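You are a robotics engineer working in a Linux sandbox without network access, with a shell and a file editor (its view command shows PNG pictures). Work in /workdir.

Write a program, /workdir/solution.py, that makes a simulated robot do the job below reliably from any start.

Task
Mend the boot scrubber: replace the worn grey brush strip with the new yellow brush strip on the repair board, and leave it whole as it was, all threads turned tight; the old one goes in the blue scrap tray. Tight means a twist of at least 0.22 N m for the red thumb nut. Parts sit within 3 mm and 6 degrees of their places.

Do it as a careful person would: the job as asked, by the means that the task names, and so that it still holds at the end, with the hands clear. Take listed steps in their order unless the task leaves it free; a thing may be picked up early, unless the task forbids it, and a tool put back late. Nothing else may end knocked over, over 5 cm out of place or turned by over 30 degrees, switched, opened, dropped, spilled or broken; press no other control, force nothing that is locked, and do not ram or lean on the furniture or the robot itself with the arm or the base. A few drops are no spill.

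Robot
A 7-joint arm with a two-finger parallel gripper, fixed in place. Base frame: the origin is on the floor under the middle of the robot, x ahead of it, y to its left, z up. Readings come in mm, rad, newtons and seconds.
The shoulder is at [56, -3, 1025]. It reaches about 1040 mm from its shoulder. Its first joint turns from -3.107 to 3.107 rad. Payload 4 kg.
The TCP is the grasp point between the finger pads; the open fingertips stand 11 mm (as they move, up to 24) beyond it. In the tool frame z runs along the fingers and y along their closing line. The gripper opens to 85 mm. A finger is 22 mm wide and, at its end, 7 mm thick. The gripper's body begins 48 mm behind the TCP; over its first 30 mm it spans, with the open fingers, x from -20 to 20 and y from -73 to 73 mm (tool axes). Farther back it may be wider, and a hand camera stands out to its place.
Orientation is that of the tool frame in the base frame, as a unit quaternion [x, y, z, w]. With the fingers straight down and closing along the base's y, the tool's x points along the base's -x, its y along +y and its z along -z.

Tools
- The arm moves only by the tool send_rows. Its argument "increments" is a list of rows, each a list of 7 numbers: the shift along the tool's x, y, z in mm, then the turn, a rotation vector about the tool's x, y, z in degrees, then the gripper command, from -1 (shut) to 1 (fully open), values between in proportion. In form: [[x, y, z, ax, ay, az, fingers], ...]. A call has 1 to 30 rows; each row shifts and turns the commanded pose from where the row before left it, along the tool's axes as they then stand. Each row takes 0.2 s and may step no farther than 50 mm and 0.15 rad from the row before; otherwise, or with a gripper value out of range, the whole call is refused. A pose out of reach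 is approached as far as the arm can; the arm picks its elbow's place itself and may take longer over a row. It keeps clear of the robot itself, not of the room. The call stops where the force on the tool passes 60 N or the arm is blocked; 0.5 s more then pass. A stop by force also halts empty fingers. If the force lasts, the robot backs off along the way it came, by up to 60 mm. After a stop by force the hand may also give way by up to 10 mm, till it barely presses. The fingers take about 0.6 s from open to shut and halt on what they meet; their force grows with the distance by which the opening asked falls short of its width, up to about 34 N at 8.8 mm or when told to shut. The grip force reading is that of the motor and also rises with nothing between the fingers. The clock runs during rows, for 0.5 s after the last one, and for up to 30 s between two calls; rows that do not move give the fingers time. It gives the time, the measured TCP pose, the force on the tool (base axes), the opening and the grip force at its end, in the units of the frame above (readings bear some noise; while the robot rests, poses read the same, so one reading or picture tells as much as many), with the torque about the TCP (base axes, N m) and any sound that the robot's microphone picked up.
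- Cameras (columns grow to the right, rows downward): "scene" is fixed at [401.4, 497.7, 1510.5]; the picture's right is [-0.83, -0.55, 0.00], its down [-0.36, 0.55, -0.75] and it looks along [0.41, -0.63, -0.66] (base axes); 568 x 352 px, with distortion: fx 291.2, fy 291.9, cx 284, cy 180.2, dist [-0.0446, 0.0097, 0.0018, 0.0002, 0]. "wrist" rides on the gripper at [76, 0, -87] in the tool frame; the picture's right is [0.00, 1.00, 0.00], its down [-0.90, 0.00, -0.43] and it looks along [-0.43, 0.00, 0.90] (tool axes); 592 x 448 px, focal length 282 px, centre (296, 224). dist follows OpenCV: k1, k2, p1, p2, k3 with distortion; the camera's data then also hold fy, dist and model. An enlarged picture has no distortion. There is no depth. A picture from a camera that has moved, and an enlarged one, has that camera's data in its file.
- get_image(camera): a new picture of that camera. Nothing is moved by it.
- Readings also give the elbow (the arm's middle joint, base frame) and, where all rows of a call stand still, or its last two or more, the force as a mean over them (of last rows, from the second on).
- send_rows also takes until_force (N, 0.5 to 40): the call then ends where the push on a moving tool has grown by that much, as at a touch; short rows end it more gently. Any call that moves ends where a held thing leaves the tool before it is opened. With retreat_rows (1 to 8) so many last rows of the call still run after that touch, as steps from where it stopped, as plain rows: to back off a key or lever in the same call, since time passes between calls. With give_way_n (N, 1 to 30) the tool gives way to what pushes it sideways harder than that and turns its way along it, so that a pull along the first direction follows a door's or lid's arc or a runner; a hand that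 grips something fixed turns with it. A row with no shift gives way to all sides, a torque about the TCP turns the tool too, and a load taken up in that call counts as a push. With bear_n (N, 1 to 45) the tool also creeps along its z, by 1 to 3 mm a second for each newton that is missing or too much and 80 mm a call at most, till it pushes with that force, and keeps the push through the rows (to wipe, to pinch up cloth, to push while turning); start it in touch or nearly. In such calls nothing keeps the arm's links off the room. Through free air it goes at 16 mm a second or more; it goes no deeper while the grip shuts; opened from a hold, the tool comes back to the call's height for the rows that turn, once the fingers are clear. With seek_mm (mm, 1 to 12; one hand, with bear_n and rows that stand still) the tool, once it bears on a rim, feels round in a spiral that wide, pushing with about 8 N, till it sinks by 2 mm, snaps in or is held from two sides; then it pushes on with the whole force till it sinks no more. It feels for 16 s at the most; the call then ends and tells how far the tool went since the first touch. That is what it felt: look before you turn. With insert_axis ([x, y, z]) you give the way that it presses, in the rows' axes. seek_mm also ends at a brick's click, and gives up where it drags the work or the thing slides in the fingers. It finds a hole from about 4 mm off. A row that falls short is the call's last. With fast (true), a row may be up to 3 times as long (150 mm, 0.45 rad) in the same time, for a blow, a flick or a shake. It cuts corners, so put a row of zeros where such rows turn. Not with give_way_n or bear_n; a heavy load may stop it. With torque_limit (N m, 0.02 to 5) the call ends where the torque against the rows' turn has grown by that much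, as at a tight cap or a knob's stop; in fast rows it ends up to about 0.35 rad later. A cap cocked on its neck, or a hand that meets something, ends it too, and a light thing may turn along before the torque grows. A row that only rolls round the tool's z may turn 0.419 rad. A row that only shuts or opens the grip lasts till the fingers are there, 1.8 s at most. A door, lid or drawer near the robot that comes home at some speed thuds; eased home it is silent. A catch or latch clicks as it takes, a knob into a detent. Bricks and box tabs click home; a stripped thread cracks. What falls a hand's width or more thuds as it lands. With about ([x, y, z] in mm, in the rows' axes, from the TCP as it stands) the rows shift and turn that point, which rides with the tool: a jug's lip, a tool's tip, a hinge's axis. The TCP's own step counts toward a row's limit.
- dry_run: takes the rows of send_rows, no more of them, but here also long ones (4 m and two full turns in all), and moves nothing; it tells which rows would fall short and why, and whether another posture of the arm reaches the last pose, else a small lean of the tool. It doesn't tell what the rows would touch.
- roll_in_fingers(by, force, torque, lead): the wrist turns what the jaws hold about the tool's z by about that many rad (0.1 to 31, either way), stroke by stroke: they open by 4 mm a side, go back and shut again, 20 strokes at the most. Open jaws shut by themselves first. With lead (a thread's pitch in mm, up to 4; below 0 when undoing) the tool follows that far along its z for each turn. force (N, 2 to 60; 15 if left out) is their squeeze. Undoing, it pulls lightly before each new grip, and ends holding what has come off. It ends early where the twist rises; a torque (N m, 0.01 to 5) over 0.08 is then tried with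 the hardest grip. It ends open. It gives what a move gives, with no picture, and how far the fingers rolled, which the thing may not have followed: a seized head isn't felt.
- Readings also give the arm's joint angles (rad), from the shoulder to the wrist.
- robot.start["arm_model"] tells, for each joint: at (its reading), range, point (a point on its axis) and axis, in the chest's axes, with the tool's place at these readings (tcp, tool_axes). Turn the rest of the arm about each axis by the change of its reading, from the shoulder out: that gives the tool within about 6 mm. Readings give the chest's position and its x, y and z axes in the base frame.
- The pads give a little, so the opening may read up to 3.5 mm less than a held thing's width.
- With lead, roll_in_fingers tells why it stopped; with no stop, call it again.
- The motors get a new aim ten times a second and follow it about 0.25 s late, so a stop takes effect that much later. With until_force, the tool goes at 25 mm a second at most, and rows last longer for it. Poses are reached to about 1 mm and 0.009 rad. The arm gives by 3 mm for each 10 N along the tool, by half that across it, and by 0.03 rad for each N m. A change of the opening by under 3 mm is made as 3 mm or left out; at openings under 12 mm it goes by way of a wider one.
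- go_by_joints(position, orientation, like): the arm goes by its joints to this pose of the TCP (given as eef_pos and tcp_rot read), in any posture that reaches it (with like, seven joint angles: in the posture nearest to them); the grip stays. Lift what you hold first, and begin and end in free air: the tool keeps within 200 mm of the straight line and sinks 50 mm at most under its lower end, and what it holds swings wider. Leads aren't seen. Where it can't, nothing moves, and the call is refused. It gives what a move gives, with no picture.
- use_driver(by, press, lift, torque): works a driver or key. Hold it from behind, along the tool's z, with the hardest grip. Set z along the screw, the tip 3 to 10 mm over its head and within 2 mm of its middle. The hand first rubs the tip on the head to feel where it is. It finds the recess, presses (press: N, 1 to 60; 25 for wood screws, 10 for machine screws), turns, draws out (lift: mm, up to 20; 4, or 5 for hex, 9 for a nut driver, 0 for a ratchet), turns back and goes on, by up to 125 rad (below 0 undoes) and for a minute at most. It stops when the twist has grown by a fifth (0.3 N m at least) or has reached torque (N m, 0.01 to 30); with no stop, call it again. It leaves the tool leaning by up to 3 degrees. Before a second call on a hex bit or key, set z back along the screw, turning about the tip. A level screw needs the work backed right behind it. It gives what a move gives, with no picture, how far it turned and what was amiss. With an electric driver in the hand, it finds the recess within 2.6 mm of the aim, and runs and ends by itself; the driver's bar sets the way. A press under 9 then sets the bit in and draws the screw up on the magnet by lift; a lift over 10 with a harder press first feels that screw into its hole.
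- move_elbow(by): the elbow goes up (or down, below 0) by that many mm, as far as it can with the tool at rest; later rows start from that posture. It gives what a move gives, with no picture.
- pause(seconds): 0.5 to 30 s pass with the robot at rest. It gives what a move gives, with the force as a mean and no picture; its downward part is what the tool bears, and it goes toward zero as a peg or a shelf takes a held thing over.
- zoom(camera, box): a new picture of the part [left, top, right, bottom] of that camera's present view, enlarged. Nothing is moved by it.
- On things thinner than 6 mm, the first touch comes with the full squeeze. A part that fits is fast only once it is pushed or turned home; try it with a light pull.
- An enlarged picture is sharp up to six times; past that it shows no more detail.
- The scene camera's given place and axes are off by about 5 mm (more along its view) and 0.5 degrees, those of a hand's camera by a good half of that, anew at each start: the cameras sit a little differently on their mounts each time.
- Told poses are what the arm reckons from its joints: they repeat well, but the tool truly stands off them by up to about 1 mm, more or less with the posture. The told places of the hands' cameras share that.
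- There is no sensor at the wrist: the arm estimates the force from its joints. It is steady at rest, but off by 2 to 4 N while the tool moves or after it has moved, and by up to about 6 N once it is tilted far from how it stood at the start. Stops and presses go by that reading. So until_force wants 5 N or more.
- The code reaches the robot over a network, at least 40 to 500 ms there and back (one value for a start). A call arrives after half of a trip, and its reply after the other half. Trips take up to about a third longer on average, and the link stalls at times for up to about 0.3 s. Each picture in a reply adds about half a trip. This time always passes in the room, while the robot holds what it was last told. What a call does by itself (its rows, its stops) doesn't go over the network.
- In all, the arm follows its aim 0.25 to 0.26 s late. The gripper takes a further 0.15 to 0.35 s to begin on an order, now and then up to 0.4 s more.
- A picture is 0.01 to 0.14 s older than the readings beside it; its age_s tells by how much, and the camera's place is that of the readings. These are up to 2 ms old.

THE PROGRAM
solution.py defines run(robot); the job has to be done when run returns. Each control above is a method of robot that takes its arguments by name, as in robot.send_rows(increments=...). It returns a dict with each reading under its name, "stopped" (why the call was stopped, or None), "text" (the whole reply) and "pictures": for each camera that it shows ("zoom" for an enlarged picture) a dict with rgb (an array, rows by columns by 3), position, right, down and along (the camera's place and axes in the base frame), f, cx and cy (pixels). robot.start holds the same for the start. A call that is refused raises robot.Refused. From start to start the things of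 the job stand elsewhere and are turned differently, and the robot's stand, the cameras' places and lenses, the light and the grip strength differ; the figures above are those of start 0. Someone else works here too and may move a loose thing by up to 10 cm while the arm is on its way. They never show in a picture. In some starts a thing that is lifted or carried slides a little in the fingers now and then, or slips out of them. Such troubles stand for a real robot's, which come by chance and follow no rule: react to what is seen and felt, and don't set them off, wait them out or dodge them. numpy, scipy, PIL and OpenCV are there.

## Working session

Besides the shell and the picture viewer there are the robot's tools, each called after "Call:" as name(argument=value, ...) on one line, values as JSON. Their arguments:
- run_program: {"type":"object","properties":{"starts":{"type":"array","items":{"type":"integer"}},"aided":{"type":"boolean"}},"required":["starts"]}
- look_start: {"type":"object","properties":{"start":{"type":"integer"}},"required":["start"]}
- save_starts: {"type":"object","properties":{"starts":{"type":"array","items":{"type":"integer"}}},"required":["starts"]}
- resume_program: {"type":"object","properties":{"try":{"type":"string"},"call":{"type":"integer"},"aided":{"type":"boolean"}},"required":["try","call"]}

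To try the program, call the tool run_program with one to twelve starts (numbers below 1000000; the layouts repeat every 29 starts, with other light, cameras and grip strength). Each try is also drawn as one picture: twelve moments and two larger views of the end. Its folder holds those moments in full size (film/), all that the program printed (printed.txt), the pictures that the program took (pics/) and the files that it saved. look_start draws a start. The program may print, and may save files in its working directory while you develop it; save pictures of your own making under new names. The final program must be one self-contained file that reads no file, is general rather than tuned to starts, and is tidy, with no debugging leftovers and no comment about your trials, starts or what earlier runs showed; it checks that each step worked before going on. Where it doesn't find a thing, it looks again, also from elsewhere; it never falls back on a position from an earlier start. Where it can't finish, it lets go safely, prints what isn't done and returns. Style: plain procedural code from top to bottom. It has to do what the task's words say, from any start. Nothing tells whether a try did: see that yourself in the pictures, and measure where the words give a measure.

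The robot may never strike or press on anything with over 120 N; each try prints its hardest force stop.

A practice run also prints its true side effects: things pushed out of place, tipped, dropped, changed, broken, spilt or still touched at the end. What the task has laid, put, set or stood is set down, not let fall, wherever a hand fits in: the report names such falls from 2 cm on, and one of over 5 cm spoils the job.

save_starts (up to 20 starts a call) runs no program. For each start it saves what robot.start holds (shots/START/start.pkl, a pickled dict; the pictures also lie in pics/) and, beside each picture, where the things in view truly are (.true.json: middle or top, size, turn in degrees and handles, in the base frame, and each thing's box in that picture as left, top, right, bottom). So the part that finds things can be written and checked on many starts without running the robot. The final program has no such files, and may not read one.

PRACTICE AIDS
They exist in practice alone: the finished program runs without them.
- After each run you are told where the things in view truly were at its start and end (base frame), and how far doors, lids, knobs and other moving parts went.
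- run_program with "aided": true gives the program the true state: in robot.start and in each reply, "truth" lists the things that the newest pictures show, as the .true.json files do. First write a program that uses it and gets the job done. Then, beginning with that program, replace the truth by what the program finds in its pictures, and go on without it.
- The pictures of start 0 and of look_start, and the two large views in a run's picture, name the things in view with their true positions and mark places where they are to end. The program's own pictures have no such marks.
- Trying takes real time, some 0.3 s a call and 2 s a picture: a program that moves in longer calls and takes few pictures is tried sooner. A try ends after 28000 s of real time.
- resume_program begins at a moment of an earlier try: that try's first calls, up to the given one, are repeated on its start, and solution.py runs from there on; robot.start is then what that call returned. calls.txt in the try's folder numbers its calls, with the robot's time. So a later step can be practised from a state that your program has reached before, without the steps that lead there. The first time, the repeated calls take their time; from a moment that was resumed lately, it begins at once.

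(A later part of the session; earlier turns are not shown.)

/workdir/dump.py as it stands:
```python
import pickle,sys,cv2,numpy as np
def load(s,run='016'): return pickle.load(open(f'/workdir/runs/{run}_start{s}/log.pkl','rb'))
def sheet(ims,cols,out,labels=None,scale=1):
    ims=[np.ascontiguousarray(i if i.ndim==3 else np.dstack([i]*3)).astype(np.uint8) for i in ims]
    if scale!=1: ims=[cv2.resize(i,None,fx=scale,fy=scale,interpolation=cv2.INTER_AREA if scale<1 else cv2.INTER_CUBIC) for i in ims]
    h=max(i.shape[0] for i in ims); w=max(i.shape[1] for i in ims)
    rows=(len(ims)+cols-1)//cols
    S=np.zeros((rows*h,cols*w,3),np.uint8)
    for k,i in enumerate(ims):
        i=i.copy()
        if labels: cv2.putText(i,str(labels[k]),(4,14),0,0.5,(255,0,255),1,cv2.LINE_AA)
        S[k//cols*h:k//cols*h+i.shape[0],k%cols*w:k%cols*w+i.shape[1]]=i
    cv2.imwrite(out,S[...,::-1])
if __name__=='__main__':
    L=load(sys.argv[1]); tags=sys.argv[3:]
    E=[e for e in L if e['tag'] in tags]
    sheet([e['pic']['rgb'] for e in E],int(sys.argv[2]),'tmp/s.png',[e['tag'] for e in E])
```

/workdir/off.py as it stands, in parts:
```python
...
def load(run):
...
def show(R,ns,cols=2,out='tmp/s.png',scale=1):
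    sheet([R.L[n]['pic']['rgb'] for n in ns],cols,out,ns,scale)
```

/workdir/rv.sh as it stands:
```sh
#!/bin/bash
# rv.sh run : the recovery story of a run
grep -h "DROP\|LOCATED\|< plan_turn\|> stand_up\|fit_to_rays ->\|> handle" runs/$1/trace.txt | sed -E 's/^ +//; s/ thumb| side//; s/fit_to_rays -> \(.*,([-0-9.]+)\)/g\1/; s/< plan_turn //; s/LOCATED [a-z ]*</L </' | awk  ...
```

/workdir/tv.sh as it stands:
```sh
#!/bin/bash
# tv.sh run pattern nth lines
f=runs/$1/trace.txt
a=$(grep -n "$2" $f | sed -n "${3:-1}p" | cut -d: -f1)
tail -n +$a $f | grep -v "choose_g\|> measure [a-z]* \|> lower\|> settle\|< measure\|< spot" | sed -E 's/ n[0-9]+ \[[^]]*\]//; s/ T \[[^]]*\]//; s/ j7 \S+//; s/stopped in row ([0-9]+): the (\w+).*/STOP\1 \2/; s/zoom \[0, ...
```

Call:
run_program(starts=[100,101,102,103,104,105,106,107,108,109,110,111], aided=true)

```text
start 100: the program ran to its end; ended at 984 s after 485 calls; force stops 0; side effects: none; picture: runs/031_start100/film.png
truly, at the start (base frame, mm): yellow brush strip middle [619.0, -90.0, 786.0], turned -90.0 degrees; yellow brush strip middle [675.0, 85.0, 778.0], turned 0.0 degrees; yellow brush strip middle [727.0, -90.0, 786.0], turned -90.0 degrees; yellow brush strip middle [781.0, -90.0, 786.0], turned -90.0 degrees; black side brush middle [700.0, -6.0, 821.0], turned -90.0 degrees; black side brush middle [700.0, -175.0, 821.0], turned 90.0 degrees; red thumb nut middle [700.0, 5.0, 865.0], turned -90.0 degrees; red thumb nut middle [700.0, -185.0, 865.0], turned -90.0 degrees; worn grey brush strip middle [673.0, -90.0, 785.0], turned -90.0 degrees; scrap tray top [675.0, 188.0, 763.0], turned -90.0 degrees; repair board middle [675.0, -90.0, 754.0], turned -90.0 degrees; boot scrubber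 frame middle [700.0, -90.0, 813.0], turned -90.0 degrees
truly, at the end (base frame, mm): yellow brush strip middle [619.0, -90.0, 786.0], turned -90.0 degrees; yellow brush strip middle [673.0, -91.0, 786.0], turned -90.0 degrees; yellow brush strip middle [727.0, -90.0, 786.0], turned -90.0 degrees; yellow brush strip middle [781.0, -90.0, 786.0], turned -90.0 degrees; black side brush middle [701.0, -5.0, 821.0], turned -90.0 degrees; black side brush middle [701.0, -175.0, 821.0], turned 90.0 degrees; red thumb nut middle [700.0, 5.0, 865.0], turned -113.0 degrees; red thumb nut middle [700.0, -185.0, 865.0], turned 112.0 degrees; worn grey brush strip middle [675.0, 187.0, 781.0], turned 0.0 degrees; scrap tray top [675.0, 188.0, 763.0], turned -90.0 degrees; boot scrubber frame middle [700.0, -90.0, 813.0], turned -90.0 degrees; repair board middle [675.0, -90.0, 754.0], turned -90.0 degrees; blue scrap tray middle [675.0, 188.0, 774.0], turned -90.0 degrees
The scrubber is mended.
calls 485 time 983.6

start 101: the program ran to its end; ended at 825 s after 518 calls; force stops 0; side effects: bs side1 on the floor; picture: runs/031_start101/film.png
truly, at the start (base frame, mm): yellow brush strip middle [569.0, -190.0, 786.0], turned -90.0 degrees; yellow brush strip middle [625.0, -15.0, 778.0], turned 0.0 degrees; yellow brush strip middle [677.0, -190.0, 786.0], turned -90.0 degrees; yellow brush strip middle [731.0, -190.0, 786.0], turned -90.0 degrees; black side brush middle [650.0, -106.0, 821.0], turned -90.0 degrees; black side brush middle [650.0, -275.0, 821.0], turned 90.0 degrees; red thumb nut middle [650.0, -95.0, 865.0], turned -90.0 degrees; red thumb nut middle [650.0, -285.0, 865.0], turned -90.0 degrees; worn grey brush strip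 middle [623.0, -190.0, 785.0], turned -90.0 degrees; scrap tray top [625.0, 88.0, 763.0], turned -90.0 degrees; repair board middle [625.0, -190.0, 754.0], turned -90.0 degrees; boot scrubber frame middle [650.0, -190.0, 813.0], turned -90.0 degrees
truly, at the end (base frame, mm): yellow brush strip middle [570.0, -190.0, 786.0], turned -90.0 degrees; yellow brush strip middle [624.0, -191.0, 786.0], turned -90.0 degrees; yellow brush strip middle [678.0, -190.0, 786.0], turned -90.0 degrees; yellow brush strip middle [731.0, -190.0, 786.0], turned -90.0 degrees; black side brush middle [650.0, -106.0, 821.0], turned -90.0 degrees; black side brush middle [-395.0, -343.0, 25.0], turned -80.0 degrees; red thumb nut middle [480.0, -91.0, 767.0], turned -115.0 degrees; red thumb nut middle [618.0, -330.0, 767.0], turned 164.0 degrees; worn grey brush strip middle [625.0, 87.0, 781.0], turned 0.0 degrees; scrap tray top [625.0, 88.0, 763.0], turned -90.0 degrees; boot scrubber frame middle [651.0, -190.0, 813.0], turned -90.0 degrees; repair board middle [625.0, -190.0, 754.0], turned -90.0 degrees; blue scrap tray middle [625.0, 88.0, 774.0], turned -90.0 degrees
Trying again: the right side brush slipped out of the fingers.
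Trying again: the fingers can't get round the right side brush.
Stopped: the right side brush can't be found. Not done: put back the side brushes; screw on and tighten the thumb nuts; check the scrubber.
calls 518 time 824.5

start 102: the program ran to its end; ended at 840 s after 484 calls; force stops 0; side effects: none; picture: runs/031_start102/film.png
truly, at the start (base frame, mm): yellow brush strip middle [569.0, -90.0, 786.0], turned -90.0 degrees; yellow brush strip middle [625.0, 85.0, 778.0], turned 0.0 degrees; yellow brush strip middle [677.0, -90.0, 786.0], turned -90.0 degrees; yellow brush strip middle [731.0, -90.0, 786.0], turned -90.0 degrees; black side brush middle [650.0, -6.0, 821.0], turned -90.0 degrees; black side brush middle [650.0, -175.0, 821.0], turned 90.0 degrees; red thumb nut middle [650.0, 5.0, 865.0], turned -90.0 degrees; red thumb nut middle [650.0, -185.0, 865.0], turned -90.0 degrees; worn grey brush strip middle [623.0, -90.0, 785.0], turned -90.0 degrees; scrap tray top [625.0, 188.0, 763.0], turned -90.0 degrees; repair board middle [625.0, -90.0, 754.0], turned -90.0 degrees; boot scrubber frame middle [650.0, -90.0, 813.0], turned -90.0 degrees
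truly, at the end (base frame, mm): yellow brush strip middle [569.0, -90.0, 786.0], turned -90.0 degrees; yellow brush strip middle [623.0, -91.0, 786.0], turned -90.0 degrees; yellow brush strip middle [677.0, -90.0, 786.0], turned -90.0 degrees; yellow brush strip middle [731.0, -90.0, 786.0], turned -90.0 degrees; black side brush middle [651.0, -5.0, 821.0], turned -90.0 degrees; black side brush middle [651.0, -175.0, 821.0], turned 90.0 degrees; red thumb nut middle [650.0, 5.0, 865.0], turned -114.0 degrees; red thumb nut middle [650.0, -185.0, 865.0], turned 114.0 degrees; worn grey brush strip middle [626.0, 187.0, 781.0], turned 0.0 degrees; scrap tray top [625.0, 188.0, 763.0], turned -90.0 degrees; boot scrubber frame middle [650.0, -90.0, 813.0], turned -90.0 degrees; repair board middle [625.0, -90.0, 754.0], turned -90.0 degrees; blue scrap tray middle [625.0, 188.0, 774.0], turned -90.0 degrees
The scrubber is mended.
calls 484 time 840.5

start 103: the program ran to its end; ended at 952 s after 489 calls; force stops 0; side effects: none; picture: runs/031_start103/film.png
truly, at the start (base frame, mm): yellow brush strip middle [619.0, -140.0, 786.0], turned -90.0 degrees; yellow brush strip middle [675.0, 35.0, 778.0], turned 0.0 degrees; yellow brush strip middle [727.0, -140.0, 786.0], turned -90.0 degrees; yellow brush strip middle [781.0, -140.0, 786.0], turned -90.0 degrees; black side brush middle [700.0, -56.0, 821.0], turned -90.0 degrees; black side brush middle [700.0, -225.0, 821.0], turned 90.0 degrees; red thumb nut middle [700.0, -45.0, 865.0], turned -90.0 degrees; red thumb nut middle [700.0, -235.0, 865.0], turned -90.0 degrees; worn grey brush strip middle [673.0, -140.0, 785.0], turned -90.0 degrees; scrap tray top [675.0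, 138.0, 763.0], turned -90.0 degrees
truly, at the end (base frame, mm): yellow brush strip middle [620.0, -140.0, 786.0], turned -90.0 degrees; yellow brush strip middle [675.0, -141.0, 786.0], turned -90.0 degrees; yellow brush strip middle [728.0, -141.0, 786.0], turned -90.0 degrees; yellow brush strip middle [782.0, -141.0, 786.0], turned -90.0 degrees; black side brush middle [702.0, -56.0, 821.0], turned -90.0 degrees; black side brush middle [702.0, -226.0, 821.0], turned 90.0 degrees; red thumb nut middle [701.0, -45.0, 865.0], turned 164.0 degrees; red thumb nut middle [701.0, -235.0, 865.0], turned 118.0 degrees; worn grey brush strip middle [678.0, 138.0, 781.0], turned 0.0 degrees; scrap tray top [676.0, 138.0, 763.0], turned -90.0 degrees; boot scrubber frame middle [701.0, -140.0, 813.0], turned -90.0 degrees; repair board middle [676.0, -140.0, 754.0], turned -90.0 degrees; blue scrap tray middle [676.0, 138.0, 774.0], turned -90.0 degrees
The scrubber is mended.
calls 489 time 952.1

start 104: the program ran to its end; ended at 981 s after 485 calls; force stops 0; side effects: none; picture: runs/031_start104/film.png
truly, at the start (base frame, mm): yellow brush strip middle [669.0, -90.0, 786.0], turned -90.0 degrees; yellow brush strip middle [725.0, 85.0, 778.0], turned 0.0 degrees; yellow brush strip middle [777.0, -90.0, 786.0], turned -90.0 degrees; yellow brush strip middle [831.0, -90.0, 786.0], turned -90.0 degrees; black side brush middle [750.0, -6.0, 821.0], turned -90.0 degrees; black side brush middle [750.0, -175.0, 821.0], turned 90.0 degrees; red thumb nut middle [750.0, 5.0, 865.0], turned -90.0 degrees; red thumb nut middle [750.0, -185.0, 865.0], turned -90.0 degrees; worn grey brush strip middle [723.0, -90.0, 785.0], turned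 -90.0 degrees; scrap tray top [725.0, 188.0, 763.0], turned -90.0 degrees; blue scrap tray middle [725.0, 188.0, 774.0], turned -90.0 degrees; yellow duster middle [648.0, 379.0, 767.0], its own corners [[556.0, 413.0, 751.0], [559.0, 330.0, 759.0], [740.0, 376.0, 751.0], [659.0, 484.0, 751.0]], 28% lying open
truly, at the end (base frame, mm): yellow brush strip middle [668.0, -90.0, 786.0], turned -90.0 degrees; yellow brush strip middle [723.0, -91.0, 786.0], turned -90.0 degrees; yellow brush strip middle [776.0, -91.0, 786.0], turned -90.0 degrees; yellow brush strip middle [830.0, -91.0, 786.0], turned -91.0 degrees; black side brush middle [751.0, -6.0, 821.0], turned -91.0 degrees; black side brush middle [748.0, -175.0, 821.0], turned 89.0 degrees; red thumb nut middle [750.0, 4.0, 865.0], turned -126.0 degrees; red thumb nut middle [749.0, -186.0, 865.0], turned -121.0 degrees; worn grey brush strip middle [724.0, 188.0, 781.0], turned 0.0 degrees; scrap tray top [725.0, 188.0, 763.0], turned -90.0 degrees; boot scrubber frame middle [749.0, -91.0, 813.0], turned -90.0 degrees; repair board middle [725.0, -90.0, 754.0], turned -90.0 degrees; blue scrap tray middle [725.0, 188.0, 774.0], turned -90.0 degrees
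The scrubber is mended.
calls 485 time 980.9

start 105: the program ran to its end; ended at 539 s after 282 calls; force stops 0; side effects: none; picture: runs/031_start105/film.png
truly, at the start (base frame, mm): yellow brush strip middle [669.0, -40.0, 786.0], turned -90.0 degrees; yellow brush strip middle [661.0, 140.0, 778.0], turned 0.0 degrees; yellow brush strip middle [777.0, -40.0, 786.0], turned -90.0 degrees; yellow brush strip middle [831.0, -40.0, 786.0], turned -90.0 degrees; black side brush middle [750.0, 44.0, 821.0], turned -90.0 degrees; black side brush middle [750.0, -125.0, 821.0], turned 90.0 degrees; red thumb nut middle [750.0, 55.0, 865.0], turned -90.0 degrees; red thumb nut middle [750.0, -135.0, 865.0], turned -90.0 degrees; worn grey brush strip middle [723.0, -40.0, 785.0], turned -90.0 degrees; scrap tray top [725.0, 238.0, 763.0], turned -90.0 degrees; repair board middle [725.0, -40.0, 754.0], turned -90.0 degrees
truly, at the end (base frame, mm): yellow brush strip middle [669.0, -40.0, 786.0], turned -90.0 degrees; yellow brush strip middle [661.0, 140.0, 778.0], turned 0.0 degrees; yellow brush strip middle [777.0, -40.0, 786.0], turned -90.0 degrees; yellow brush strip middle [831.0, -40.0, 786.0], turned -90.0 degrees; black side brush middle [597.0, -105.0, 795.0], turned 0.0 degrees; black side brush middle [712.0, -274.0, 795.0], turned 90.0 degrees; red thumb nut middle [602.0, 26.0, 767.0], turned 12.0 degrees; red thumb nut middle [717.0, -220.0, 767.0], turned 153.0 degrees; worn grey brush strip middle [656.0, 346.0, 769.0], turned 2.0 degrees; scrap tray top [725.0, 238.0, 763.0], turned -90.0 degrees; boot scrubber frame middle [750.0, -40.0, 813.0], turned -90.0 degrees; repair board middle [725.0, -40.0, 754.0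], turned -90.0 degrees; blue scrap tray middle [725.0, 238.0, 774.0], turned -90.0 degrees
Stopped: there is no free place for the worn strip. Not done: lay the worn strip in the scrap tray; fit the new strip; put back the side brushes; screw on and tighten the thumb nuts; check the scrubber.
calls 282 time 538.6

start 106: the program ran to its end; ended at 846 s after 491 calls; force stops 0; side effects: none; picture: runs/031_start106/film.png
truly, at the start (base frame, mm): yellow brush strip middle [569.0, -40.0, 786.0], turned -90.0 degrees; yellow brush strip middle [625.0, 135.0, 778.0], turned 0.0 degrees; yellow brush strip middle [677.0, -40.0, 786.0], turned -90.0 degrees; yellow brush strip middle [731.0, -40.0, 786.0], turned -90.0 degrees; black side brush middle [650.0, 44.0, 821.0], turned -90.0 degrees; black side brush middle [650.0, -125.0, 821.0], turned 90.0 degrees; red thumb nut middle [650.0, 55.0, 865.0], turned -90.0 degrees; red thumb nut middle [650.0, -135.0, 865.0], turned -90.0 degrees; worn grey brush strip middle [623.0, -40.0, 785.0], turned -90.0 degrees; scrap tray top [625.0, 238.0, 763.0], turned -90.0 degrees; beige rag middle [592.0, -519.0, 767.0], its own corners [[603.0, -525.0, 753.0], [675.0, -566.0, 753.0], [524.0, -622.0, 757.0], [520.0, -479.0, 753.0]], 38% lying open; repair board middle [625.0, -40.0, 754.0], turned -90.0 degrees; boot scrubber frame middle [650.0, -40.0, 813.0], turned -90.0 degrees; black-bristled shoe brush middle [731.0, -481.0, 768.0], turned -108.0 degrees
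truly, at the end (base frame, mm): yellow brush strip middle [570.0, -41.0, 786.0], turned -90.0 degrees; yellow brush strip middle [625.0, -42.0, 786.0], turned -90.0 degrees; yellow brush strip middle [679.0, -41.0, 786.0], turned -90.0 degrees; yellow brush strip middle [732.0, -41.0, 786.0], turned -90.0 degrees; black side brush middle [652.0, 44.0, 821.0], turned -90.0 degrees; black side brush middle [652.0, -125.0, 821.0], turned 90.0 degrees; red thumb nut middle [651.0, 54.0, 865.0], turned 157.0 degrees; red thumb nut middle [651.0, -136.0, 865.0], turned -135.0 degrees; worn grey brush strip middle [625.0, 237.0, 781.0], turned 0.0 degrees; scrap tray top [626.0, 237.0, 763.0], turned -90.0 degrees; boot scrubber frame middle [651.0, -41.0, 813.0], turned -90.0 degrees; repair board middle [626.0, -41.0, 754.0], turned -90.0 degrees; blue scrap tray middle [626.0, 237.0, 774.0], turned -90.0 degrees
The scrubber is mended.
calls 491 time 846.2

start 107: the program ran to its end; ended at 926 s after 503 calls; force stops 0; side effects: none; picture: runs/031_start107/film.png
truly, at the start (base frame, mm): yellow brush strip middle [669.0, 10.0, 786.0], turned -90.0 degrees; yellow brush strip middle [725.0, 185.0, 778.0], turned 0.0 degrees; yellow brush strip middle [777.0, 10.0, 786.0], turned -90.0 degrees; yellow brush strip middle [831.0, 10.0, 786.0], turned -90.0 degrees; black side brush middle [750.0, 94.0, 821.0], turned -90.0 degrees; black side brush middle [750.0, -75.0, 821.0], turned 90.0 degrees; red thumb nut middle [750.0, 105.0, 865.0], turned -90.0 degrees; red thumb nut middle [750.0, -85.0, 865.0], turned -90.0 degrees; worn grey brush strip middle [723.0, 10.0, 785.0], turned -90.0 degrees; scrap tray top [725.0, 288.0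, 763.0], turned -90.0 degrees; repair board middle [725.0, 10.0, 754.0], turned -90.0 degrees; boot scrubber frame middle [750.0, 10.0, 813.0], turned -90.0 degrees
truly, at the end (base frame, mm): yellow brush strip middle [670.0, 10.0, 786.0], turned -90.0 degrees; yellow brush strip middle [725.0, 11.0, 786.0], turned 90.0 degrees; yellow brush strip middle [778.0, 10.0, 786.0], turned -90.0 degrees; yellow brush strip middle [832.0, 10.0, 786.0], turned -90.0 degrees; black side brush middle [751.0, 94.0, 821.0], turned -90.0 degrees; black side brush middle [751.0, -75.0, 821.0], turned 90.0 degrees; red thumb nut middle [751.0, 105.0, 865.0], turned 41.0 degrees; red thumb nut middle [751.0, -85.0, 865.0], turned 4.0 degrees; worn grey brush strip middle [724.0, 287.0, 781.0], turned 180.0 degrees; scrap tray top [726.0, 288.0, 763.0], turned -90.0 degrees; boot scrubber frame middle [751.0, 10.0, 813.0], turned -90.0 degrees; repair board middle [726.0, 10.0, 754.0], turned -90.0 degrees; blue scrap tray middle [726.0, 288.0, 774.0], turned -90.0 degrees
The scrubber is mended.
calls 503 time 925.5

start 108: the program ran to its end; ended at 1297 s after 573 calls; force stops 0; side effects: none; picture: runs/031_start108/film.png
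truly, at the start (base frame, mm): yellow brush strip middle [669.0, -90.0, 786.0], turned -90.0 degrees; yellow brush strip middle [715.0, 97.0, 778.0], turned -174.0 degrees; yellow brush strip middle [777.0, -90.0, 786.0], turned -90.0 degrees; yellow brush strip middle [831.0, -90.0, 786.0], turned -90.0 degrees; black side brush middle [750.0, -6.0, 821.0], turned -90.0 degrees; black side brush middle [750.0, -175.0, 821.0], turned 90.0 degrees; red thumb nut middle [750.0, 5.0, 865.0], turned -90.0 degrees; red thumb nut middle [750.0, -185.0, 865.0], turned -90.0 degrees; worn grey brush strip middle [723.0, -90.0, 785.0], turned -90.0 degrees; scrap tray top [725.0, 188.0, 763.0], turned -90.0 degrees
truly, at the end (base frame, mm): yellow brush strip middle [668.0, -89.0, 786.0], turned -90.0 degrees; yellow brush strip middle [723.0, -89.0, 786.0], turned 90.0 degrees; yellow brush strip middle [777.0, -90.0, 786.0], turned -90.0 degrees; yellow brush strip middle [831.0, -90.0, 786.0], turned -90.0 degrees; black side brush middle [750.0, -4.0, 821.0], turned -90.0 degrees; black side brush middle [750.0, -174.0, 821.0], turned 90.0 degrees; red thumb nut middle [750.0, 5.0, 865.0], turned -140.0 degrees; red thumb nut middle [749.0, -185.0, 865.0], turned -75.0 degrees; worn grey brush strip middle [724.0, 188.0, 781.0], turned 0.0 degrees; scrap tray top [725.0, 188.0, 763.0], turned -90.0 degrees; boot scrubber frame middle [750.0, -90.0, 813.0], turned -90.0 degrees; repair board middle [725.0, -90.0, 754.0], turned -90.0 degrees; blue scrap tray middle [725.0, 188.0, 774.0], turned -90.0 degrees
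Trying again: the right side brush slipped out of the fingers.
The scrubber is mended.
calls 573 time 1297.1

start 109: the program ran to its end; ended at 892 s after 484 calls; force stops 0; side effects: none; picture: runs/031_start109/film.png
truly, at the start (base frame, mm): yellow brush strip middle [619.0, -190.0, 786.0], turned -90.0 degrees; yellow brush strip middle [688.0, -34.0, 778.0], turned 177.0 degrees; yellow brush strip middle [727.0, -190.0, 786.0], turned -90.0 degrees; yellow brush strip middle [781.0, -190.0, 786.0], turned -90.0 degrees; black side brush middle [700.0, -106.0, 821.0], turned -90.0 degrees; black side brush middle [700.0, -275.0, 821.0], turned 90.0 degrees; red thumb nut middle [700.0, -95.0, 865.0], turned -90.0 degrees; red thumb nut middle [700.0, -285.0, 865.0], turned -90.0 degrees; worn grey brush strip middle [673.0, -190.0, 785.0], turned -90.0 degrees; scrap tray top [670.0, 59.0, 763.0], turned 84.0 degrees; repair board middle [675.0, -190.0, 754.0], turned -90.0 degrees
truly, at the end (base frame, mm): yellow brush strip middle [620.0, -190.0, 786.0], turned -90.0 degrees; yellow brush strip middle [674.0, -190.0, 786.0], turned 90.0 degrees; yellow brush strip middle [728.0, -191.0, 786.0], turned -90.0 degrees; yellow brush strip middle [782.0, -191.0, 786.0], turned -90.0 degrees; black side brush middle [702.0, -107.0, 821.0], turned -90.0 degrees; black side brush middle [701.0, -275.0, 821.0], turned 90.0 degrees; red thumb nut middle [701.0, -95.0, 865.0], turned -115.0 degrees; red thumb nut middle [701.0, -285.0, 865.0], turned 103.0 degrees; worn grey brush strip middle [670.0, 59.0, 781.0], turned -6.0 degrees; scrap tray top [671.0, 59.0, 763.0], turned 84.0 degrees; boot scrubber frame middle [701.0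, -190.0, 813.0], turned -90.0 degrees; repair board middle [676.0, -190.0, 754.0], turned -90.0 degrees; blue scrap tray middle [671.0, 59.0, 774.0], turned 84.0 degrees
The scrubber is mended.
calls 484 time 891.6

start 110: the program ran to its end; ended at 846 s after 496 calls; force stops 0; side effects: none; picture: runs/031_start110/film.png
truly, at the start (base frame, mm): yellow brush strip middle [519.0, -140.0, 786.0], turned -90.0 degrees; yellow brush strip middle [499.0, 55.0, 778.0], turned -5.0 degrees; yellow brush strip middle [627.0, -140.0, 786.0], turned -90.0 degrees; yellow brush strip middle [681.0, -140.0, 786.0], turned -90.0 degrees; black side brush middle [600.0, -56.0, 821.0], turned -90.0 degrees; black side brush middle [600.0, -225.0, 821.0], turned 90.0 degrees; red thumb nut middle [600.0, -45.0, 865.0], turned -90.0 degrees; red thumb nut middle [600.0, -235.0, 865.0], turned -90.0 degrees; worn grey brush strip middle [573.0, -140.0, 785.0], turned -90.0 degrees; scrap tray top [575.0, 138.0, 763.0], turned -90.0 degrees
truly, at the end (base frame, mm): yellow brush strip middle [519.0, -139.0, 786.0], turned -90.0 degrees; yellow brush strip middle [574.0, -139.0, 786.0], turned -90.0 degrees; yellow brush strip middle [627.0, -139.0, 786.0], turned -90.0 degrees; yellow brush strip middle [681.0, -139.0, 786.0], turned -90.0 degrees; black side brush middle [601.0, -54.0, 821.0], turned -90.0 degrees; black side brush middle [600.0, -224.0, 821.0], turned 90.0 degrees; red thumb nut middle [600.0, -44.0, 865.0], turned 11.0 degrees; red thumb nut middle [600.0, -234.0, 865.0], turned 103.0 degrees; worn grey brush strip middle [576.0, 139.0, 781.0], turned 0.0 degrees; scrap tray top [575.0, 138.0, 763.0], turned -90.0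 degrees; boot scrubber frame middle [600.0, -139.0, 813.0], turned -90.0 degrees; repair board middle [575.0, -140.0, 754.0], turned -90.0 degrees; blue scrap tray middle [575.0, 138.0, 774.0], turned -90.0 degrees
The scrubber is mended.
calls 496 time 845.8

start 111: the program ran to its end; ended at 1017 s after 505 calls; force stops 0; side effects: none; picture: runs/031_start111/film.png
truly, at the start (base frame, mm): yellow brush strip middle [619.0, -90.0, 786.0], turned -90.0 degrees; yellow brush strip middle [675.0, 85.0, 778.0], turned 0.0 degrees; yellow brush strip middle [727.0, -90.0, 786.0], turned -90.0 degrees; yellow brush strip middle [781.0, -90.0, 786.0], turned -90.0 degrees; black side brush middle [700.0, -6.0, 821.0], turned -90.0 degrees; black side brush middle [700.0, -175.0, 821.0], turned 90.0 degrees; red thumb nut middle [700.0, 5.0, 865.0], turned -90.0 degrees; red thumb nut middle [700.0, -185.0, 865.0], turned -90.0 degrees; worn grey brush strip middle [673.0, -90.0, 785.0], turned -90.0 degrees; scrap tray top [675.0, 188.0, 763.0], turned -90.0 degrees; blue scrap tray middle [675.0, 188.0, 774.0], turned -90.0 degrees
truly, at the end (base frame, mm): yellow brush strip middle [620.0, -90.0, 786.0], turned -90.0 degrees; yellow brush strip middle [675.0, -91.0, 786.0], turned -90.0 degrees; yellow brush strip middle [728.0, -90.0, 786.0], turned -90.0 degrees; yellow brush strip middle [782.0, -90.0, 786.0], turned -90.0 degrees; black side brush middle [702.0, -7.0, 821.0], turned -90.0 degrees; black side brush middle [702.0, -175.0, 821.0], turned 90.0 degrees; red thumb nut middle [701.0, 5.0, 865.0], turned 106.0 degrees; red thumb nut middle [701.0, -185.0, 865.0], turned 114.0 degrees; worn grey brush strip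 middle [676.0, 187.0, 781.0], turned 0.0 degrees; scrap tray top [676.0, 188.0, 763.0], turned -90.0 degrees; boot scrubber frame middle [701.0, -90.0, 813.0], turned -90.0 degrees; repair board middle [676.0, -90.0, 754.0], turned -90.0 degrees; blue scrap tray middle [676.0, 188.0, 774.0], turned -90.0 degrees
The scrubber is mended.
calls 505 time 1016.6
```

```bash
cd /workdir && ./tv.sh 031_start105 "> put_in_tray" 1 75 | cut -c1-210
```

```text
 > put_in_tray worn strip
 #226 t444 <721.4 -38.9 924.7|-90.1 -20.1 -0.2> F [-2.1, 1.4, -3.4] o 36.0
 #227 t447 <723.8 238.5 926.0|0.1 -20.0 0.1> F [1.4, 0.0, -0.4] o 36.0
 #228 t452 <722.9 236.1 837.6|0.0 -19.5 0.0> F [0.7, -0.9, -1.4] o 36.0 < lower 0.52
 #229 pic fit (<723.2 237.9 789.3|-0.1 0.0 0.0>,0.62)
 > find scrap tray
 #230 t455 <722.9 236.1 918.2|0.1 -19.5 0.1> F [0.7, -0.1, -2.7] o 31.1
 #231 t456 <672.9 237.5 958.9|-0.3 -20.0 -0.3> F [0.7, -1.1, -3.4] o 31.1
 #232 pic
 > spot scrap tray [723.18, 237.56, 789.76] 200 search -> (<923.2 383.6 789.5|147.0 0.0 0.0>,0.23)
 #233 t458 <652.9 237.9 1030.6|-0.0 -20.2 0.2> F [1.1, -1.6, -1.4] o 31.1
 #234 pic
 > spot scrap tray [723.18, 237.56, 789.76] 200 search -> (<915.2 377.6 789.5|138.0 0.0 0.0>,0.24)
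 #235 t460 <652.6 347.4 1028.6|-0.0 -20.2 0.2> F [-1.7, -1.0, -2.0] o 31.1
 #236 pic
 > spot scrap tray [723.18, 237.56, 789.76] 200 search -> (<723.2 239.6 789.5|0.0 0.0 0.0>,0.61) fit (<723.6 237.5 789.5|0.0 0.0 0.0>,1.00) truth [725.0, 238.0, 774.0] -90.0 0 [759.0, 789.0]
 #237 t462 <723.9 236.5 918.0|0.5 -19.9 -0.2> F [2.4, -0.6, -4.2] o 31.1
 #238 t467 <724.1 238.1 836.4|0.0 -20.0 -0.2> F [1.7, -0.6, -1.3] o 31.1 < lower -0.40
 #239 pic fit (<723.6 238.2 789.2|-0.0 0.0 0.0>,0.62)
 > find scrap tray
 #240 t469 <724.6 238.0 918.3|0.0 -20.0 -0.2> F [-1.4, -2.1, -3.7] o 31.1
 #241 t470 <673.9 237.6 959.4|0.0 -19.7 -0.2> F [1.6, -1.8, -2.2] o 31.1
 #242 pic
 > spot scrap tray [723.6, 237.46, 789.49] 200 search -> (<923.6 385.5 789.5|147.0 0.0 0.0>,0.23)
 #243 t472 <653.2 237.1 1029.7|-0.2 -19.9 0.3> F [2.0, -0.8, -2.0] o 30.8
 #244 pic
 > spot scrap tray [723.6, 237.46, 789.49] 200 search -> (<915.6 377.5 789.5|138.0 0.0 0.0>,0.24)
 #245 t474 <654.3 348.1 1028.9|-0.2 -19.9 0.3> F [1.8, -1.0, -1.4] o 30.8
 #246 pic
 > spot scrap tray [723.6, 237.46, 789.49] 200 search -> (<723.6 237.5 789.5|0.0 0.0 0.0>,0.63) fit (<723.6 237.3 789.5|0.0 0.0 0.0>,1.00) truth [725.0, 238.0, 774.0] -90.0 0 [759.0, 789.0]
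 #247 t477 <724.4 236.3 918.8|0.0 -19.9 -0.2> F [-1.1, -0.5, -2.3] o 30.8
 #248 t481 <723.2 238.3 836.9|0.0 -20.0 -0.2> F [0.4, 0.6, -2.0] o 30.8 < lower 0.11
 #249 pic fit (<723.6 237.9 789.2|0.0 0.0 0.0>,0.62)
 > find scrap tray
 #250 t483 <722.8 238.1 917.5|0.2 -20.0 -0.3> F [1.1, -1.0, -1.6] o 30.8
 #251 t485 <673.2 237.2 959.6|-0.1 -20.0 0.4> F [1.9, -0.1, -0.5] o 30.8
 #252 pic
 > spot scrap tray [723.56, 237.31, 789.48] 200 search -> (<923.6 385.3 789.5|147.0 0.0 0.0>,0.23)
 #253 t486 <653.9 237.4 1029.4|0.1 -19.9 -0.1> F [0.7, 0.4, -1.3] o 30.8
 #254 pic
 > spot scrap tray [723.56, 237.31, 789.48] 200 search -> (<923.6 389.3 789.5|147.0 0.0 0.0>,0.23)
 #255 t488 <652.9 347.8 1028.9|0.1 -19.9 -0.1> F [0.3, -0.8, -0.8] o 30.8
 #256 pic
 > spot scrap tray [723.56, 237.31, 789.48] 200 search -> (<723.6 239.3 789.5|0.0 0.0 0.0>,0.61) fit (<723.7 237.3 789.5|0.0 0.0 0.0>,1.00) truth [725.0, 238.0, 774.0] -90.0 0 [759.0, 789.0]
 #257 t491 <724.8 236.7 918.1|0.0 -19.9 -0.1> F [0.3, -1.2, -3.0] o 30.8
 #258 t495 <723.2 237.8 836.1|-0.1 -20.0 0.1> F [-0.5, 0.5, -1.5] o 30.8 < lower -0.70
 #259 pic fit (<723.7 237.8 789.3|-0.0 0.0 0.0>,0.62)
 > find scrap tray
 #260 t498 <723.7 237.0 917.5|-0.1 -20.0 0.1> F [2.4, 2.1, -2.0] o 30.8
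 #261 t499 <673.5 237.4 959.0|-0.1 -20.0 0.1> F [1.6, -1.0, -1.6] o 30.8
 #262 pic
 > spot scrap tray [723.71, 237.25, 789.49] 200 search -> (<923.7 385.3 789.5|147.0 0.0 0.0>,0.23)
 #263 t501 <654.3 236.9 1029.4|0.4 -19.9 0.2> F [0.9, -0.1, -0.6] o 30.8
 #264 pic
 > spot scrap tray [723.71, 237.25, 789.49] 200 search -> (<923.7 389.3 789.5|147.0 0.0 0.0>,0.24)
 #265 t503 <654.1 347.4 1029.9|0.1 -20.0 -0.0> F [1.1, -0.6, -2.6] o 30.8
 #266 pic
 > spot scrap tray [723.71, 237.25, 789.49] 200 search -> (<723.7 239.3 789.5|0.0 0.0 0.0>,0.60) fit (<723.5 237.2 789.5|0.0 0.0 0.0>,1.00) truth [725.0, 238.0, 774.0] -90.0 0 [759.0, 789.0]
 #267 t505 <722.9 236.2 917.1|0.1 -20.0 -0.0> F [1.7, -0.9, -1.7] o 30.8
 #268 t509 <723.4 237.8 835.1|-0.3 -19.8 -0.1> F [1.6, -1.1, -1.7] o 30.8 < lower -1.70
 #269 pic fit (<723.5 237.8 789.1|-0.0 0.0 0.0>,0.62)
 > find scrap tray
 #270 t512 <722.8 238.3 918.8|-0.2 -19.9 -0.1> F [1.8, -0.7, -2.9] o 30.8
 #271 t514 <674.4 236.6 959.5|0.2 -19.7 -0.0> F [0.8, -2.3, -1.4] o 30.8
 #272 pic
 > spot scrap tray [723.54, 237.25, 789.48] 200 search -> (<923.5 385.2 789.5|147.0 0.0 0.0>,0.23)
 #273 t515 <654.0 237.4 1029.3|-0.2 -19.9 0.0> F [0.7, 0.4, -1.6] o 30.8
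 #274 pic
 > spot scrap tray [723.54, 237.25, 789.48] 200 search -> (<915.5 377.2 789.5|138.0 0.0 0.0>,0.24)
 #275 t517 <653.2 347.1 1029.2|0.1 -20.3 0.1> F [0.3, -1.0, -3.1] o 30.8
 #276 pic
 > spot scrap tray [723.54, 237.25, 789.48] 200 search -> (<723.5 239.2 789.5|0.0 0.0 0.0>,0.60) fit (<723.5 237.2 789.5|0.0 0.0 0.0>,1.00) truth [725.0, 238.0, 774.0] -90.0 0 [759.0, 789.0]
 < put_in_tray False
 > park 
```

```bash
cd /workdir && ./rv.sh 031_start101 | tail -8; ./rv.sh 031_start108 | grep -v "^> handle"; n=$(grep -n "> stand_up" runs/031_start101/trace.txt | head -1 | cut -d: -f1); sed -n "$((n-22)),${n}p" runs/031_start101/trace.txt | sed -E 's/ n[0-9]+ \[[^]]*\]//; s/ T \[[^]]*\]//' | cut -c1-200;  grep -A30 "< plan_turn" runs/031_start101/trace.txt | grep "#\|way" | sed -E 's/ n[0-9]+ \[[^]]*\]//; s/ T \[[^]]*\]//' | cut -c1-240 | head -50
```

```text
L <609.6 -343.3 794.3|-1.3 0.3 -89.8> c [ 608.7 -379.2  784.2] tilt 90 z 758.7 809.7 | truth [609.0, -379.0, 784.0] 90 [759.0, 810.0] cpu 10
way w72 tool <604.9 -379.2 798.1|-1.4 -44.7 0.2> lean 45 -> <659.9 -445.8 858.5|-179.9 90.0 0.0> lean 45 cost -6.9
g0.98 g0.99
L <590.0 -487.5 794.7|-177.9 -0.7 -88.5> c [ 588.6 -451.8  783.7] tilt 89 z 757.5 810.8 | truth [589.0, -451.0, 784.0] 90 [759.0, 810.0] cpu 10
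way w72 tool <584.8 -451.6 797.7|3.6 -44.3 -2.1> lean 44 -> <610.3 -25.8 858.5|0.1 -90.0 0.0> lean 45 cost -6.9 g0.71 g0.72
L <682.5 -27.3 857.6|106.1 89.8 107.2> c [646.7 -16.6 857.6] tilt 90 z 757.5 957.7 | truth [646.0, -15.0, 859.0] 90 [759.0, 959.0] cpu 10
way w30 tool <611.2 -26.0 866.9|-1.3 -44.9 0.3> lean 45 -> <480.1 -240.6 858.5|90.1 90.0 0.0> lean 45 cost -6.9 g0.05 g0.41 g0.08 g0.33


g0.98 g0.98
L <714.3 -288.9 817.2|-1.5 0.0 -50.7> c [ 713.8 -310.4  786.6] tilt 51 z 759.9 828.8 | truth [713.0, -310.0, 786.0] 50 [743.0, 829.0] cpu 10
way w30 tool <718.5 -282.7 822.3|-1.5 0.0 -50.7> lean 51 -> <647.5 -359.4 831.9|0.0 0.0 0.0> lean 0 cost -6.0 g0.93 g0.95
L <647.6 -358.4 831.5|-0.0 -0.3 0.1> c [ 647.8 -348.3  795.5] tilt 0 z 758.9 832.1 | truth [647.0, -348.0, 795.0] 0 [759.0, 831.0] cpu 10

      > lower <609.9 -436.5 861.8|-0.2 -15.0 180.0>
        #310 t524 <608.3 -436.3 861.5|0.0 -15.1 0.0> F [-0.5, 3.0, 3.1] o 43.7 j7 0.51
      < lower -0.27
      > measure right side brush <609.9 -436.5 830.8|-0.2 0.0 0.0>
        #311 zoom [0, 0, 592, 448]
        fit_edges -> (<609.7 -436.5 830.5|-0.2 0.1 -0.0>,1.00)
      < measure <609.7 -436.5 830.5|-0.2 0.1 -0.0>
         truth [610.0, -426.0, 795.0] 90.0 0 [759.0, 831.0]
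      > settle <609.7 -436.5 861.5|-0.2 -15.0 180.0> 0.80
        #312 t525 <609.1 -436.4 862.2|-0.5 -14.6 -0.1> F [0.6, 0.7, 1.7] o 43.7 j7 0.50
      > lower <609.7 -436.5 839.5|-0.2 -15.0 180.0>
        #313 t527 <609.9 -436.3 839.4|-0.0 -14.9 0.4> F [-0.6, 1.2, 3.0] o 43.7 j7 0.52
      < lower -0.11
      > measure right side brush <609.7 -436.5 830.5|-0.2 0.0 0.0>
        #314 zoom [0, 0, 592, 448]
        fit_edges -> (<609.2 -436.7 830.5|-0.2 0.0 0.0>,1.00)
      < measure <609.2 -436.7 830.5|-0.2 0.0 0.0>
         truth [610.0, -426.0, 795.0] 90.0 0 [759.0, 831.0]
    #315 t529 <609.8 -436.5 839.6|-0.0 -14.9 0.4> F [-1.2, 1.0, 4.1] o 30.0 j7 0.52
    #316 t531 <609.7 -435.8 905.7|-0.0 -15.1 0.2> F [-1.0, 1.6, 0.3] o 0.0 j7 0.52 stopped in row 6: the held thing left the tool; the commanded pose is 
  #317 t532 <609.8 -435.9 905.8|-0.0 -14.9 0.2> F [0.0, 1.7, 0.4] o 44.5 j7 0.52
  #318 t533 <600.1 -435.6 944.6|-0.0 -14.9 0.2> F [-1.4, 0.7, -0.7] o 44.5 j7 0.53
  > stand_up right side brush
    < plan_turn way w72 tool <604.9 -379.2 798.1|-1.4 -44.7 0.2> lean 45 -> <659.9 -445.8 858.5|-179.9 90.0 0.0> lean 45 cost -6.9
    > turn_over right side brush way w72 tool <604.9 -379.2 798.1|-1.4 -44.7 0.2> lean 45 -> <659.9 -445.8 858.5|-179.9 90.0 0.0> lean 45 cost -6.9
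      #365 t574 <599.7 -79.5 1099.9|0.0 -20.1 0.0> F [-1.2, 0.0, 3.3] o 84.2 j7 0.15
      #366 t577 <562.3 -379.2 917.1|-1.5 -44.6 0.2> F [-2.0, 1.9, 2.0] o 84.2 j7 1.46
        #367 t581 <563.5 -378.3 840.9|-1.7 -44.6 0.4> F [-0.9, 0.7, 1.2] o 84.2 j7 1.56
        #368 t583 <584.2 -380.7 823.0|-0.7 -44.9 -1.3> F [-0.2, 3.3, 2.1] o 85.0 j7 1.57 stopped in row 8: the force on the tool changed by as much as was aske
        #369 t584 <586.8 -382.4 821.5|-1.1 -44.8 -1.1> F [-2.1, 4.4, 2.3] o 85.4 j7 1.55 stopped in row 4: the force on the tool changed by as much as was aske
        #370 t586 <594.0 -377.7 818.9|-0.2 -45.2 -1.3> F [0.4, 1.8, 4.0] o 85.0 j7 1.56 stopped in row 4: the force on the tool changed by as much as was aske
        #371 t587 <594.7 -376.4 819.0|-0.8 -45.2 -0.6> F [0.7, 1.9, 3.1] o 85.4 j7 1.55 stopped in row 3: the force on the tool changed by as much as was aske
  #372 t588 <594.7 -376.4 819.1|-0.8 -45.2 -0.6> F [0.7, 1.9, 3.1] o 85.4 j7 1.55
  #373 t589 <565.9 -375.1 846.0|-1.0 -45.1 -0.3> F [-2.3, 0.9, 1.0] o 84.2 j7 1.54
      #374 t591 <566.3 -375.2 916.7|-1.0 -45.0 -0.2> F [-2.1, 1.6, 0.4] o 84.2 j7 1.42
      #375 t592 <559.1 -343.2 1003.2|-0.3 -20.3 0.2> F [-0.1, 1.2, 0.3] o 84.2 j7 0.77
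      #376 zoom [14, 0, 578, 427]
      #377 t594 <559.0 -173.7 1002.5|-0.1 -19.9 -0.2> F [0.1, 0.3, 2.2] o 84.2 j7 0.46
      #378 zoom [27, 0, 592, 428]
      #379 t597 <469.9 -343.9 1004.1|0.1 -44.9 -0.1> F [-0.8, 2.8, 0.3] o 84.2 j7 1.68
      #380 zoom [45, 10, 545, 389]
      #381 t599 <559.6 -509.9 1002.2|0.1 -19.8 -0.0> F [-0.4, 0.3, 1.5] o 84.2 j7 0.94
      #382 zoom [0, 0, 567, 429]
      #383 t601 <640.0 -343.1 1004.7|-0.2 -10.0 0.1> F [0.5, -0.3, 0.8] o 84.2 j7 0.60
      #384 zoom [20, 16, 572, 433]
      #385 t608 <538.8 -451.7 1002.9|0.0 -20.0 0.0> F [-1.3, 0.4, 2.5] o 84.2 j7 0.95
      #386 zoom [108, 46, 482, 329]
    < plan_turn way w72 tool <584.8 -451.6 797.7|3.6 -44.3 -2.1> lean 44 -> <610.3 -25.8 858.5|0.1 -90.0 0.0> lean 45 cost -6.9
    > turn_over right side brush way w72 tool <584.8 -451.6 797.7|3.6 -44.3 -2.1> lean 44 -> <610.3 -25.8 858.5|0.1 -90.0 0.0> lean 45 cost -6.9
      #401 t628 <599.7 -79.9 1099.5|-0.1 -20.0 0.0> F [-0.3, 0.3, 1.1] o 84.2 j7 0.16
      #402 t632 <543.6 -452.6 917.2|3.6 -44.3 -2.2> F [-1.5, 0.8, 0.7] o 84.2 j7 1.57
        #403 t636 <543.1 -451.4 840.3|3.6 -44.3 -2.2> F [-2.3, 0.4, 2.8] o 84.2 j7 1.70
        #404 t638 <570.4 -451.5 812.4|3.6 -44.3 -2.2> F [-3.0, 1.0, 2.7] o 84.2 j7 1.70
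        #405 t640 <584.5 -451.2 797.4|3.3 -44.6 -1.7> F [-2.0, 2.1, 2.4] o 84.2 j7 1.70
      #406 t641 <584.6 -451.3 797.8|3.4 -44.3 -1.8> F [-1.5, 1.6, 2.0] o 72.5 j7 1.69
      #407 t646 <584.7 -452.1 995.0|3.5 -44.2 -1.9> F [-1.3, 3.1, -1.8] o 72.5 j7 1.34
      #408 t650 <645.2 -29.6 994.4|-89.7 44.8 0.4> F [-1.0, -1.3, -2.4] o 72.5 j7 -1.12
        #409 t655 <645.0 -29.4 876.0|-89.9 45.0 -0.1> F [2.6, -2.3, -1.4] o 72.5 j7 -0.96
        #410 t656 <645.9 -29.8 875.0|-89.8 45.1 0.1> F [1.7, -1.8, -1.5] o 72.5 j7 -0.96
        #411 t658 <645.7 -28.9 862.6|-89.9 45.0 -0.1> F [2.0, -2.8, -0.7] o 72.5 j7 -0.94 stopped in row 5: the force on the tool changed by as much as was aske
        #412 t659 <646.4 -29.5 862.4|-89.9 45.2 -0.2> F [1.5, -1.8, -0.3] o 72.5 j7 -0.95 stopped in row 2: the force on the tool changed by as much as was aske
      #413 t660 <646.5 -29.5 862.6|-89.9 45.2 -0.2> F [1.5, -2.1, 1.4] o 83.9 j7 -0.95
      #414 t662 <646.6 -65.0 897.8|-89.9 45.2 -0.2> F [-0.3, 0.7, 2.7] o 83.9 j7 -0.99
    #415 t664 <646.1 -65.1 1001.2|-89.9 45.2 -0.2> F [0.0, 0.8, 2.3] o 83.9 j7 -1.14
    #416 t668 <599.9 -79.5 1100.2|-0.2 -20.0 0.3> F [1.7, -0.9, 0.6] o 83.9 j7 0.16
    < plan_turn way w30 tool <611.2 -26.0 866.9|-1.3 -44.9 0.3> lean 45 -> <480.1 -240.6 858.5|90.1 90.0 0.0> lean 45 cost -6.9
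    > turn_over right side brush way w30 tool <611.2 -26.0 866.9|-1.3 -44.9 0.3> lean 45 -> <480.1 -240.6 858.5|90.1 90.0 0.0> lean 45 cost -6.9
      #455 t718 <600.0 -79.8 1099.9|0.0 -20.2 0.0> F [1.6, 1.3, 2.1] o 42.1 j7 0.17
      #456 t719 <568.5 -26.0 1000.7|-1.1 -44.7 -0.0> F [-2.0, 1.4, 0.9] o 42.1 j7 0.19
        #457 t724 <567.9 -24.6 909.2|-1.5 -44.9 0.6> F [-0.8, 1.9, 2.0] o 42.1 j7 0.18
        #458 t727 <597.2 -26.6 881.4|-1.4 -44.9 0.5> F [0.7, 1.8, 2.1] o 42.1 j7 0.20
        #459 t728 <598.0 -25.8 881.6|-1.4 -44.9 0.5> F [0.6, 1.7, 1.2] o 42.1 j7 0.20
        #460 t728 <597.1 -25.8 881.1|-1.4 -44.9 0.5> F [1.0, 1.4, 0.4] o 42.1 j7 0.20
```

```bash
cd /workdir && python3 - <<'E'
from off import *
R=load('031_start105'); print(sorted(R.L)[-30:]); show(R,[223,229,232,236,239,276] if 223 in R.L else [max(n for n in R.L if n<226),229,232,236,239,276],3)
for n in (229,232,236,239,276): print(n,[(t['centre'],t['tilt'],t['foot_top_z']) for t in R.L[n]['truth'] if 'worn' in t['name']],R.L[n]['reply'])
E
tail -12 runs/031_start105/trace.txt | cut -c1-200
```

```text
[189, 196, 199, 202, 208, 214, 215, 218, 221, 223, 229, 232, 234, 236, 239, 242, 244, 246, 249, 252, 254, 256, 259, 262, 264, 266, 269, 272, 274, 276]
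229 [([724.0, 236.0, 818.0], 0, [800.0, 837.0])] {'eef_pos': [722.9, 236.1, 837.6], 'tcp_rot': [0.986, 0.0, 0.169, 0.0], 'opening': 36.0, 'time': 451.7}
232 [([674.0, 237.0, 933.0], 3, [913.0, 952.0])] {'eef_pos': [672.9, 237.5, 958.9], 'tcp_rot': [0.985, -0.003, 0.174, 0.003], 'opening': 31.1, 'time': 456.3}
236 [([654.0, 347.0, 1002.0], 3, [982.0, 1022.0])] {'eef_pos': [652.6, 347.4, 1028.6], 'tcp_rot': [0.984, 0.0, 0.175, -0.002], 'opening': 31.1, 'time': 460.0}
239 [([725.0, 237.0, 810.0], 3, [790.0, 829.0])] {'eef_pos': [724.1, 238.1, 836.4], 'tcp_rot': [0.985, 0.0, 0.174, 0.002], 'opening': 31.1, 'time': 466.7}
276 [([655.0, 346.0, 1003.0], 5, [980.0, 1026.0])] {'eef_pos': [653.2, 347.1, 1029.2], 'tcp_rot': [0.984, 0.001, 0.176, -0.001], 'opening': 30.8, 'time': 517.2}
  < put_in_tray False
  > park 
> let_go 
  > park 
  > lower <653.2 347.1 759.5|0.1 -20.3 -179.9>
    #277 t525 n30 [-51.9, 0.2, 140.6, 0.0, -0.0, 0.0] <653.6 347.2 880.4|0.1 -20.3 0.1> F [-0.1, -0.5, -1.0] T [0.09, 0.01, 0.07] o 30.8 j7 -0.73
    #278 t530 n25 [-41.6, 0.2, 112.4, 0.0, -0.0, 0.0] <653.7 348.0 796.6|0.1 -20.3 0.1> F [2.7, -0.4, 1.4] T [0.19, 0.47, 0.03] o 30.8 j7 -0.78 stopped in row 20: the force on the tool changed by as m
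    #279 t531 n9 [-13.3, 1.0, 34.6, 0.0, -0.0, 0.0] <654.2 347.8 796.2|0.0 -20.3 0.5> F [1.8, -0.9, 0.7] T [0.33, 0.29, 0.05] o 30.8 j7 -0.78 stopped in row 3: the force on the tool changed by as much
  < lower 36.72
  #280 t532 n1 [0.0, 0.0, 0.0, 0.0, 0.0, 0.0] <653.9 347.5 796.0|0.2 -20.4 -0.0> F [1.9, 1.4, -0.5] T [-0.12, 0.29, 0.04] o 50.0 j7 -0.78
  #281 t535 n6 [42.3, 0.1, -113.9, -0.0, -0.0, 0.0] <653.9 347.2 916.7|0.3 -20.0 -0.2> F [-0.5, -2.6, -1.9] T [0.43, -0.22, 0.16] o 50.0 j7 -0.70
  #282 t539 n15 [8.1, 387.2, -127.1, 0.1, -0.0, 0.2] <619.4 -41.2 1038.3|-0.1 -20.1 0.1> F [1.5, -1.7, -1.3] T [0.26, 0.26, 0.3] o 50.0 j7 0.09
```

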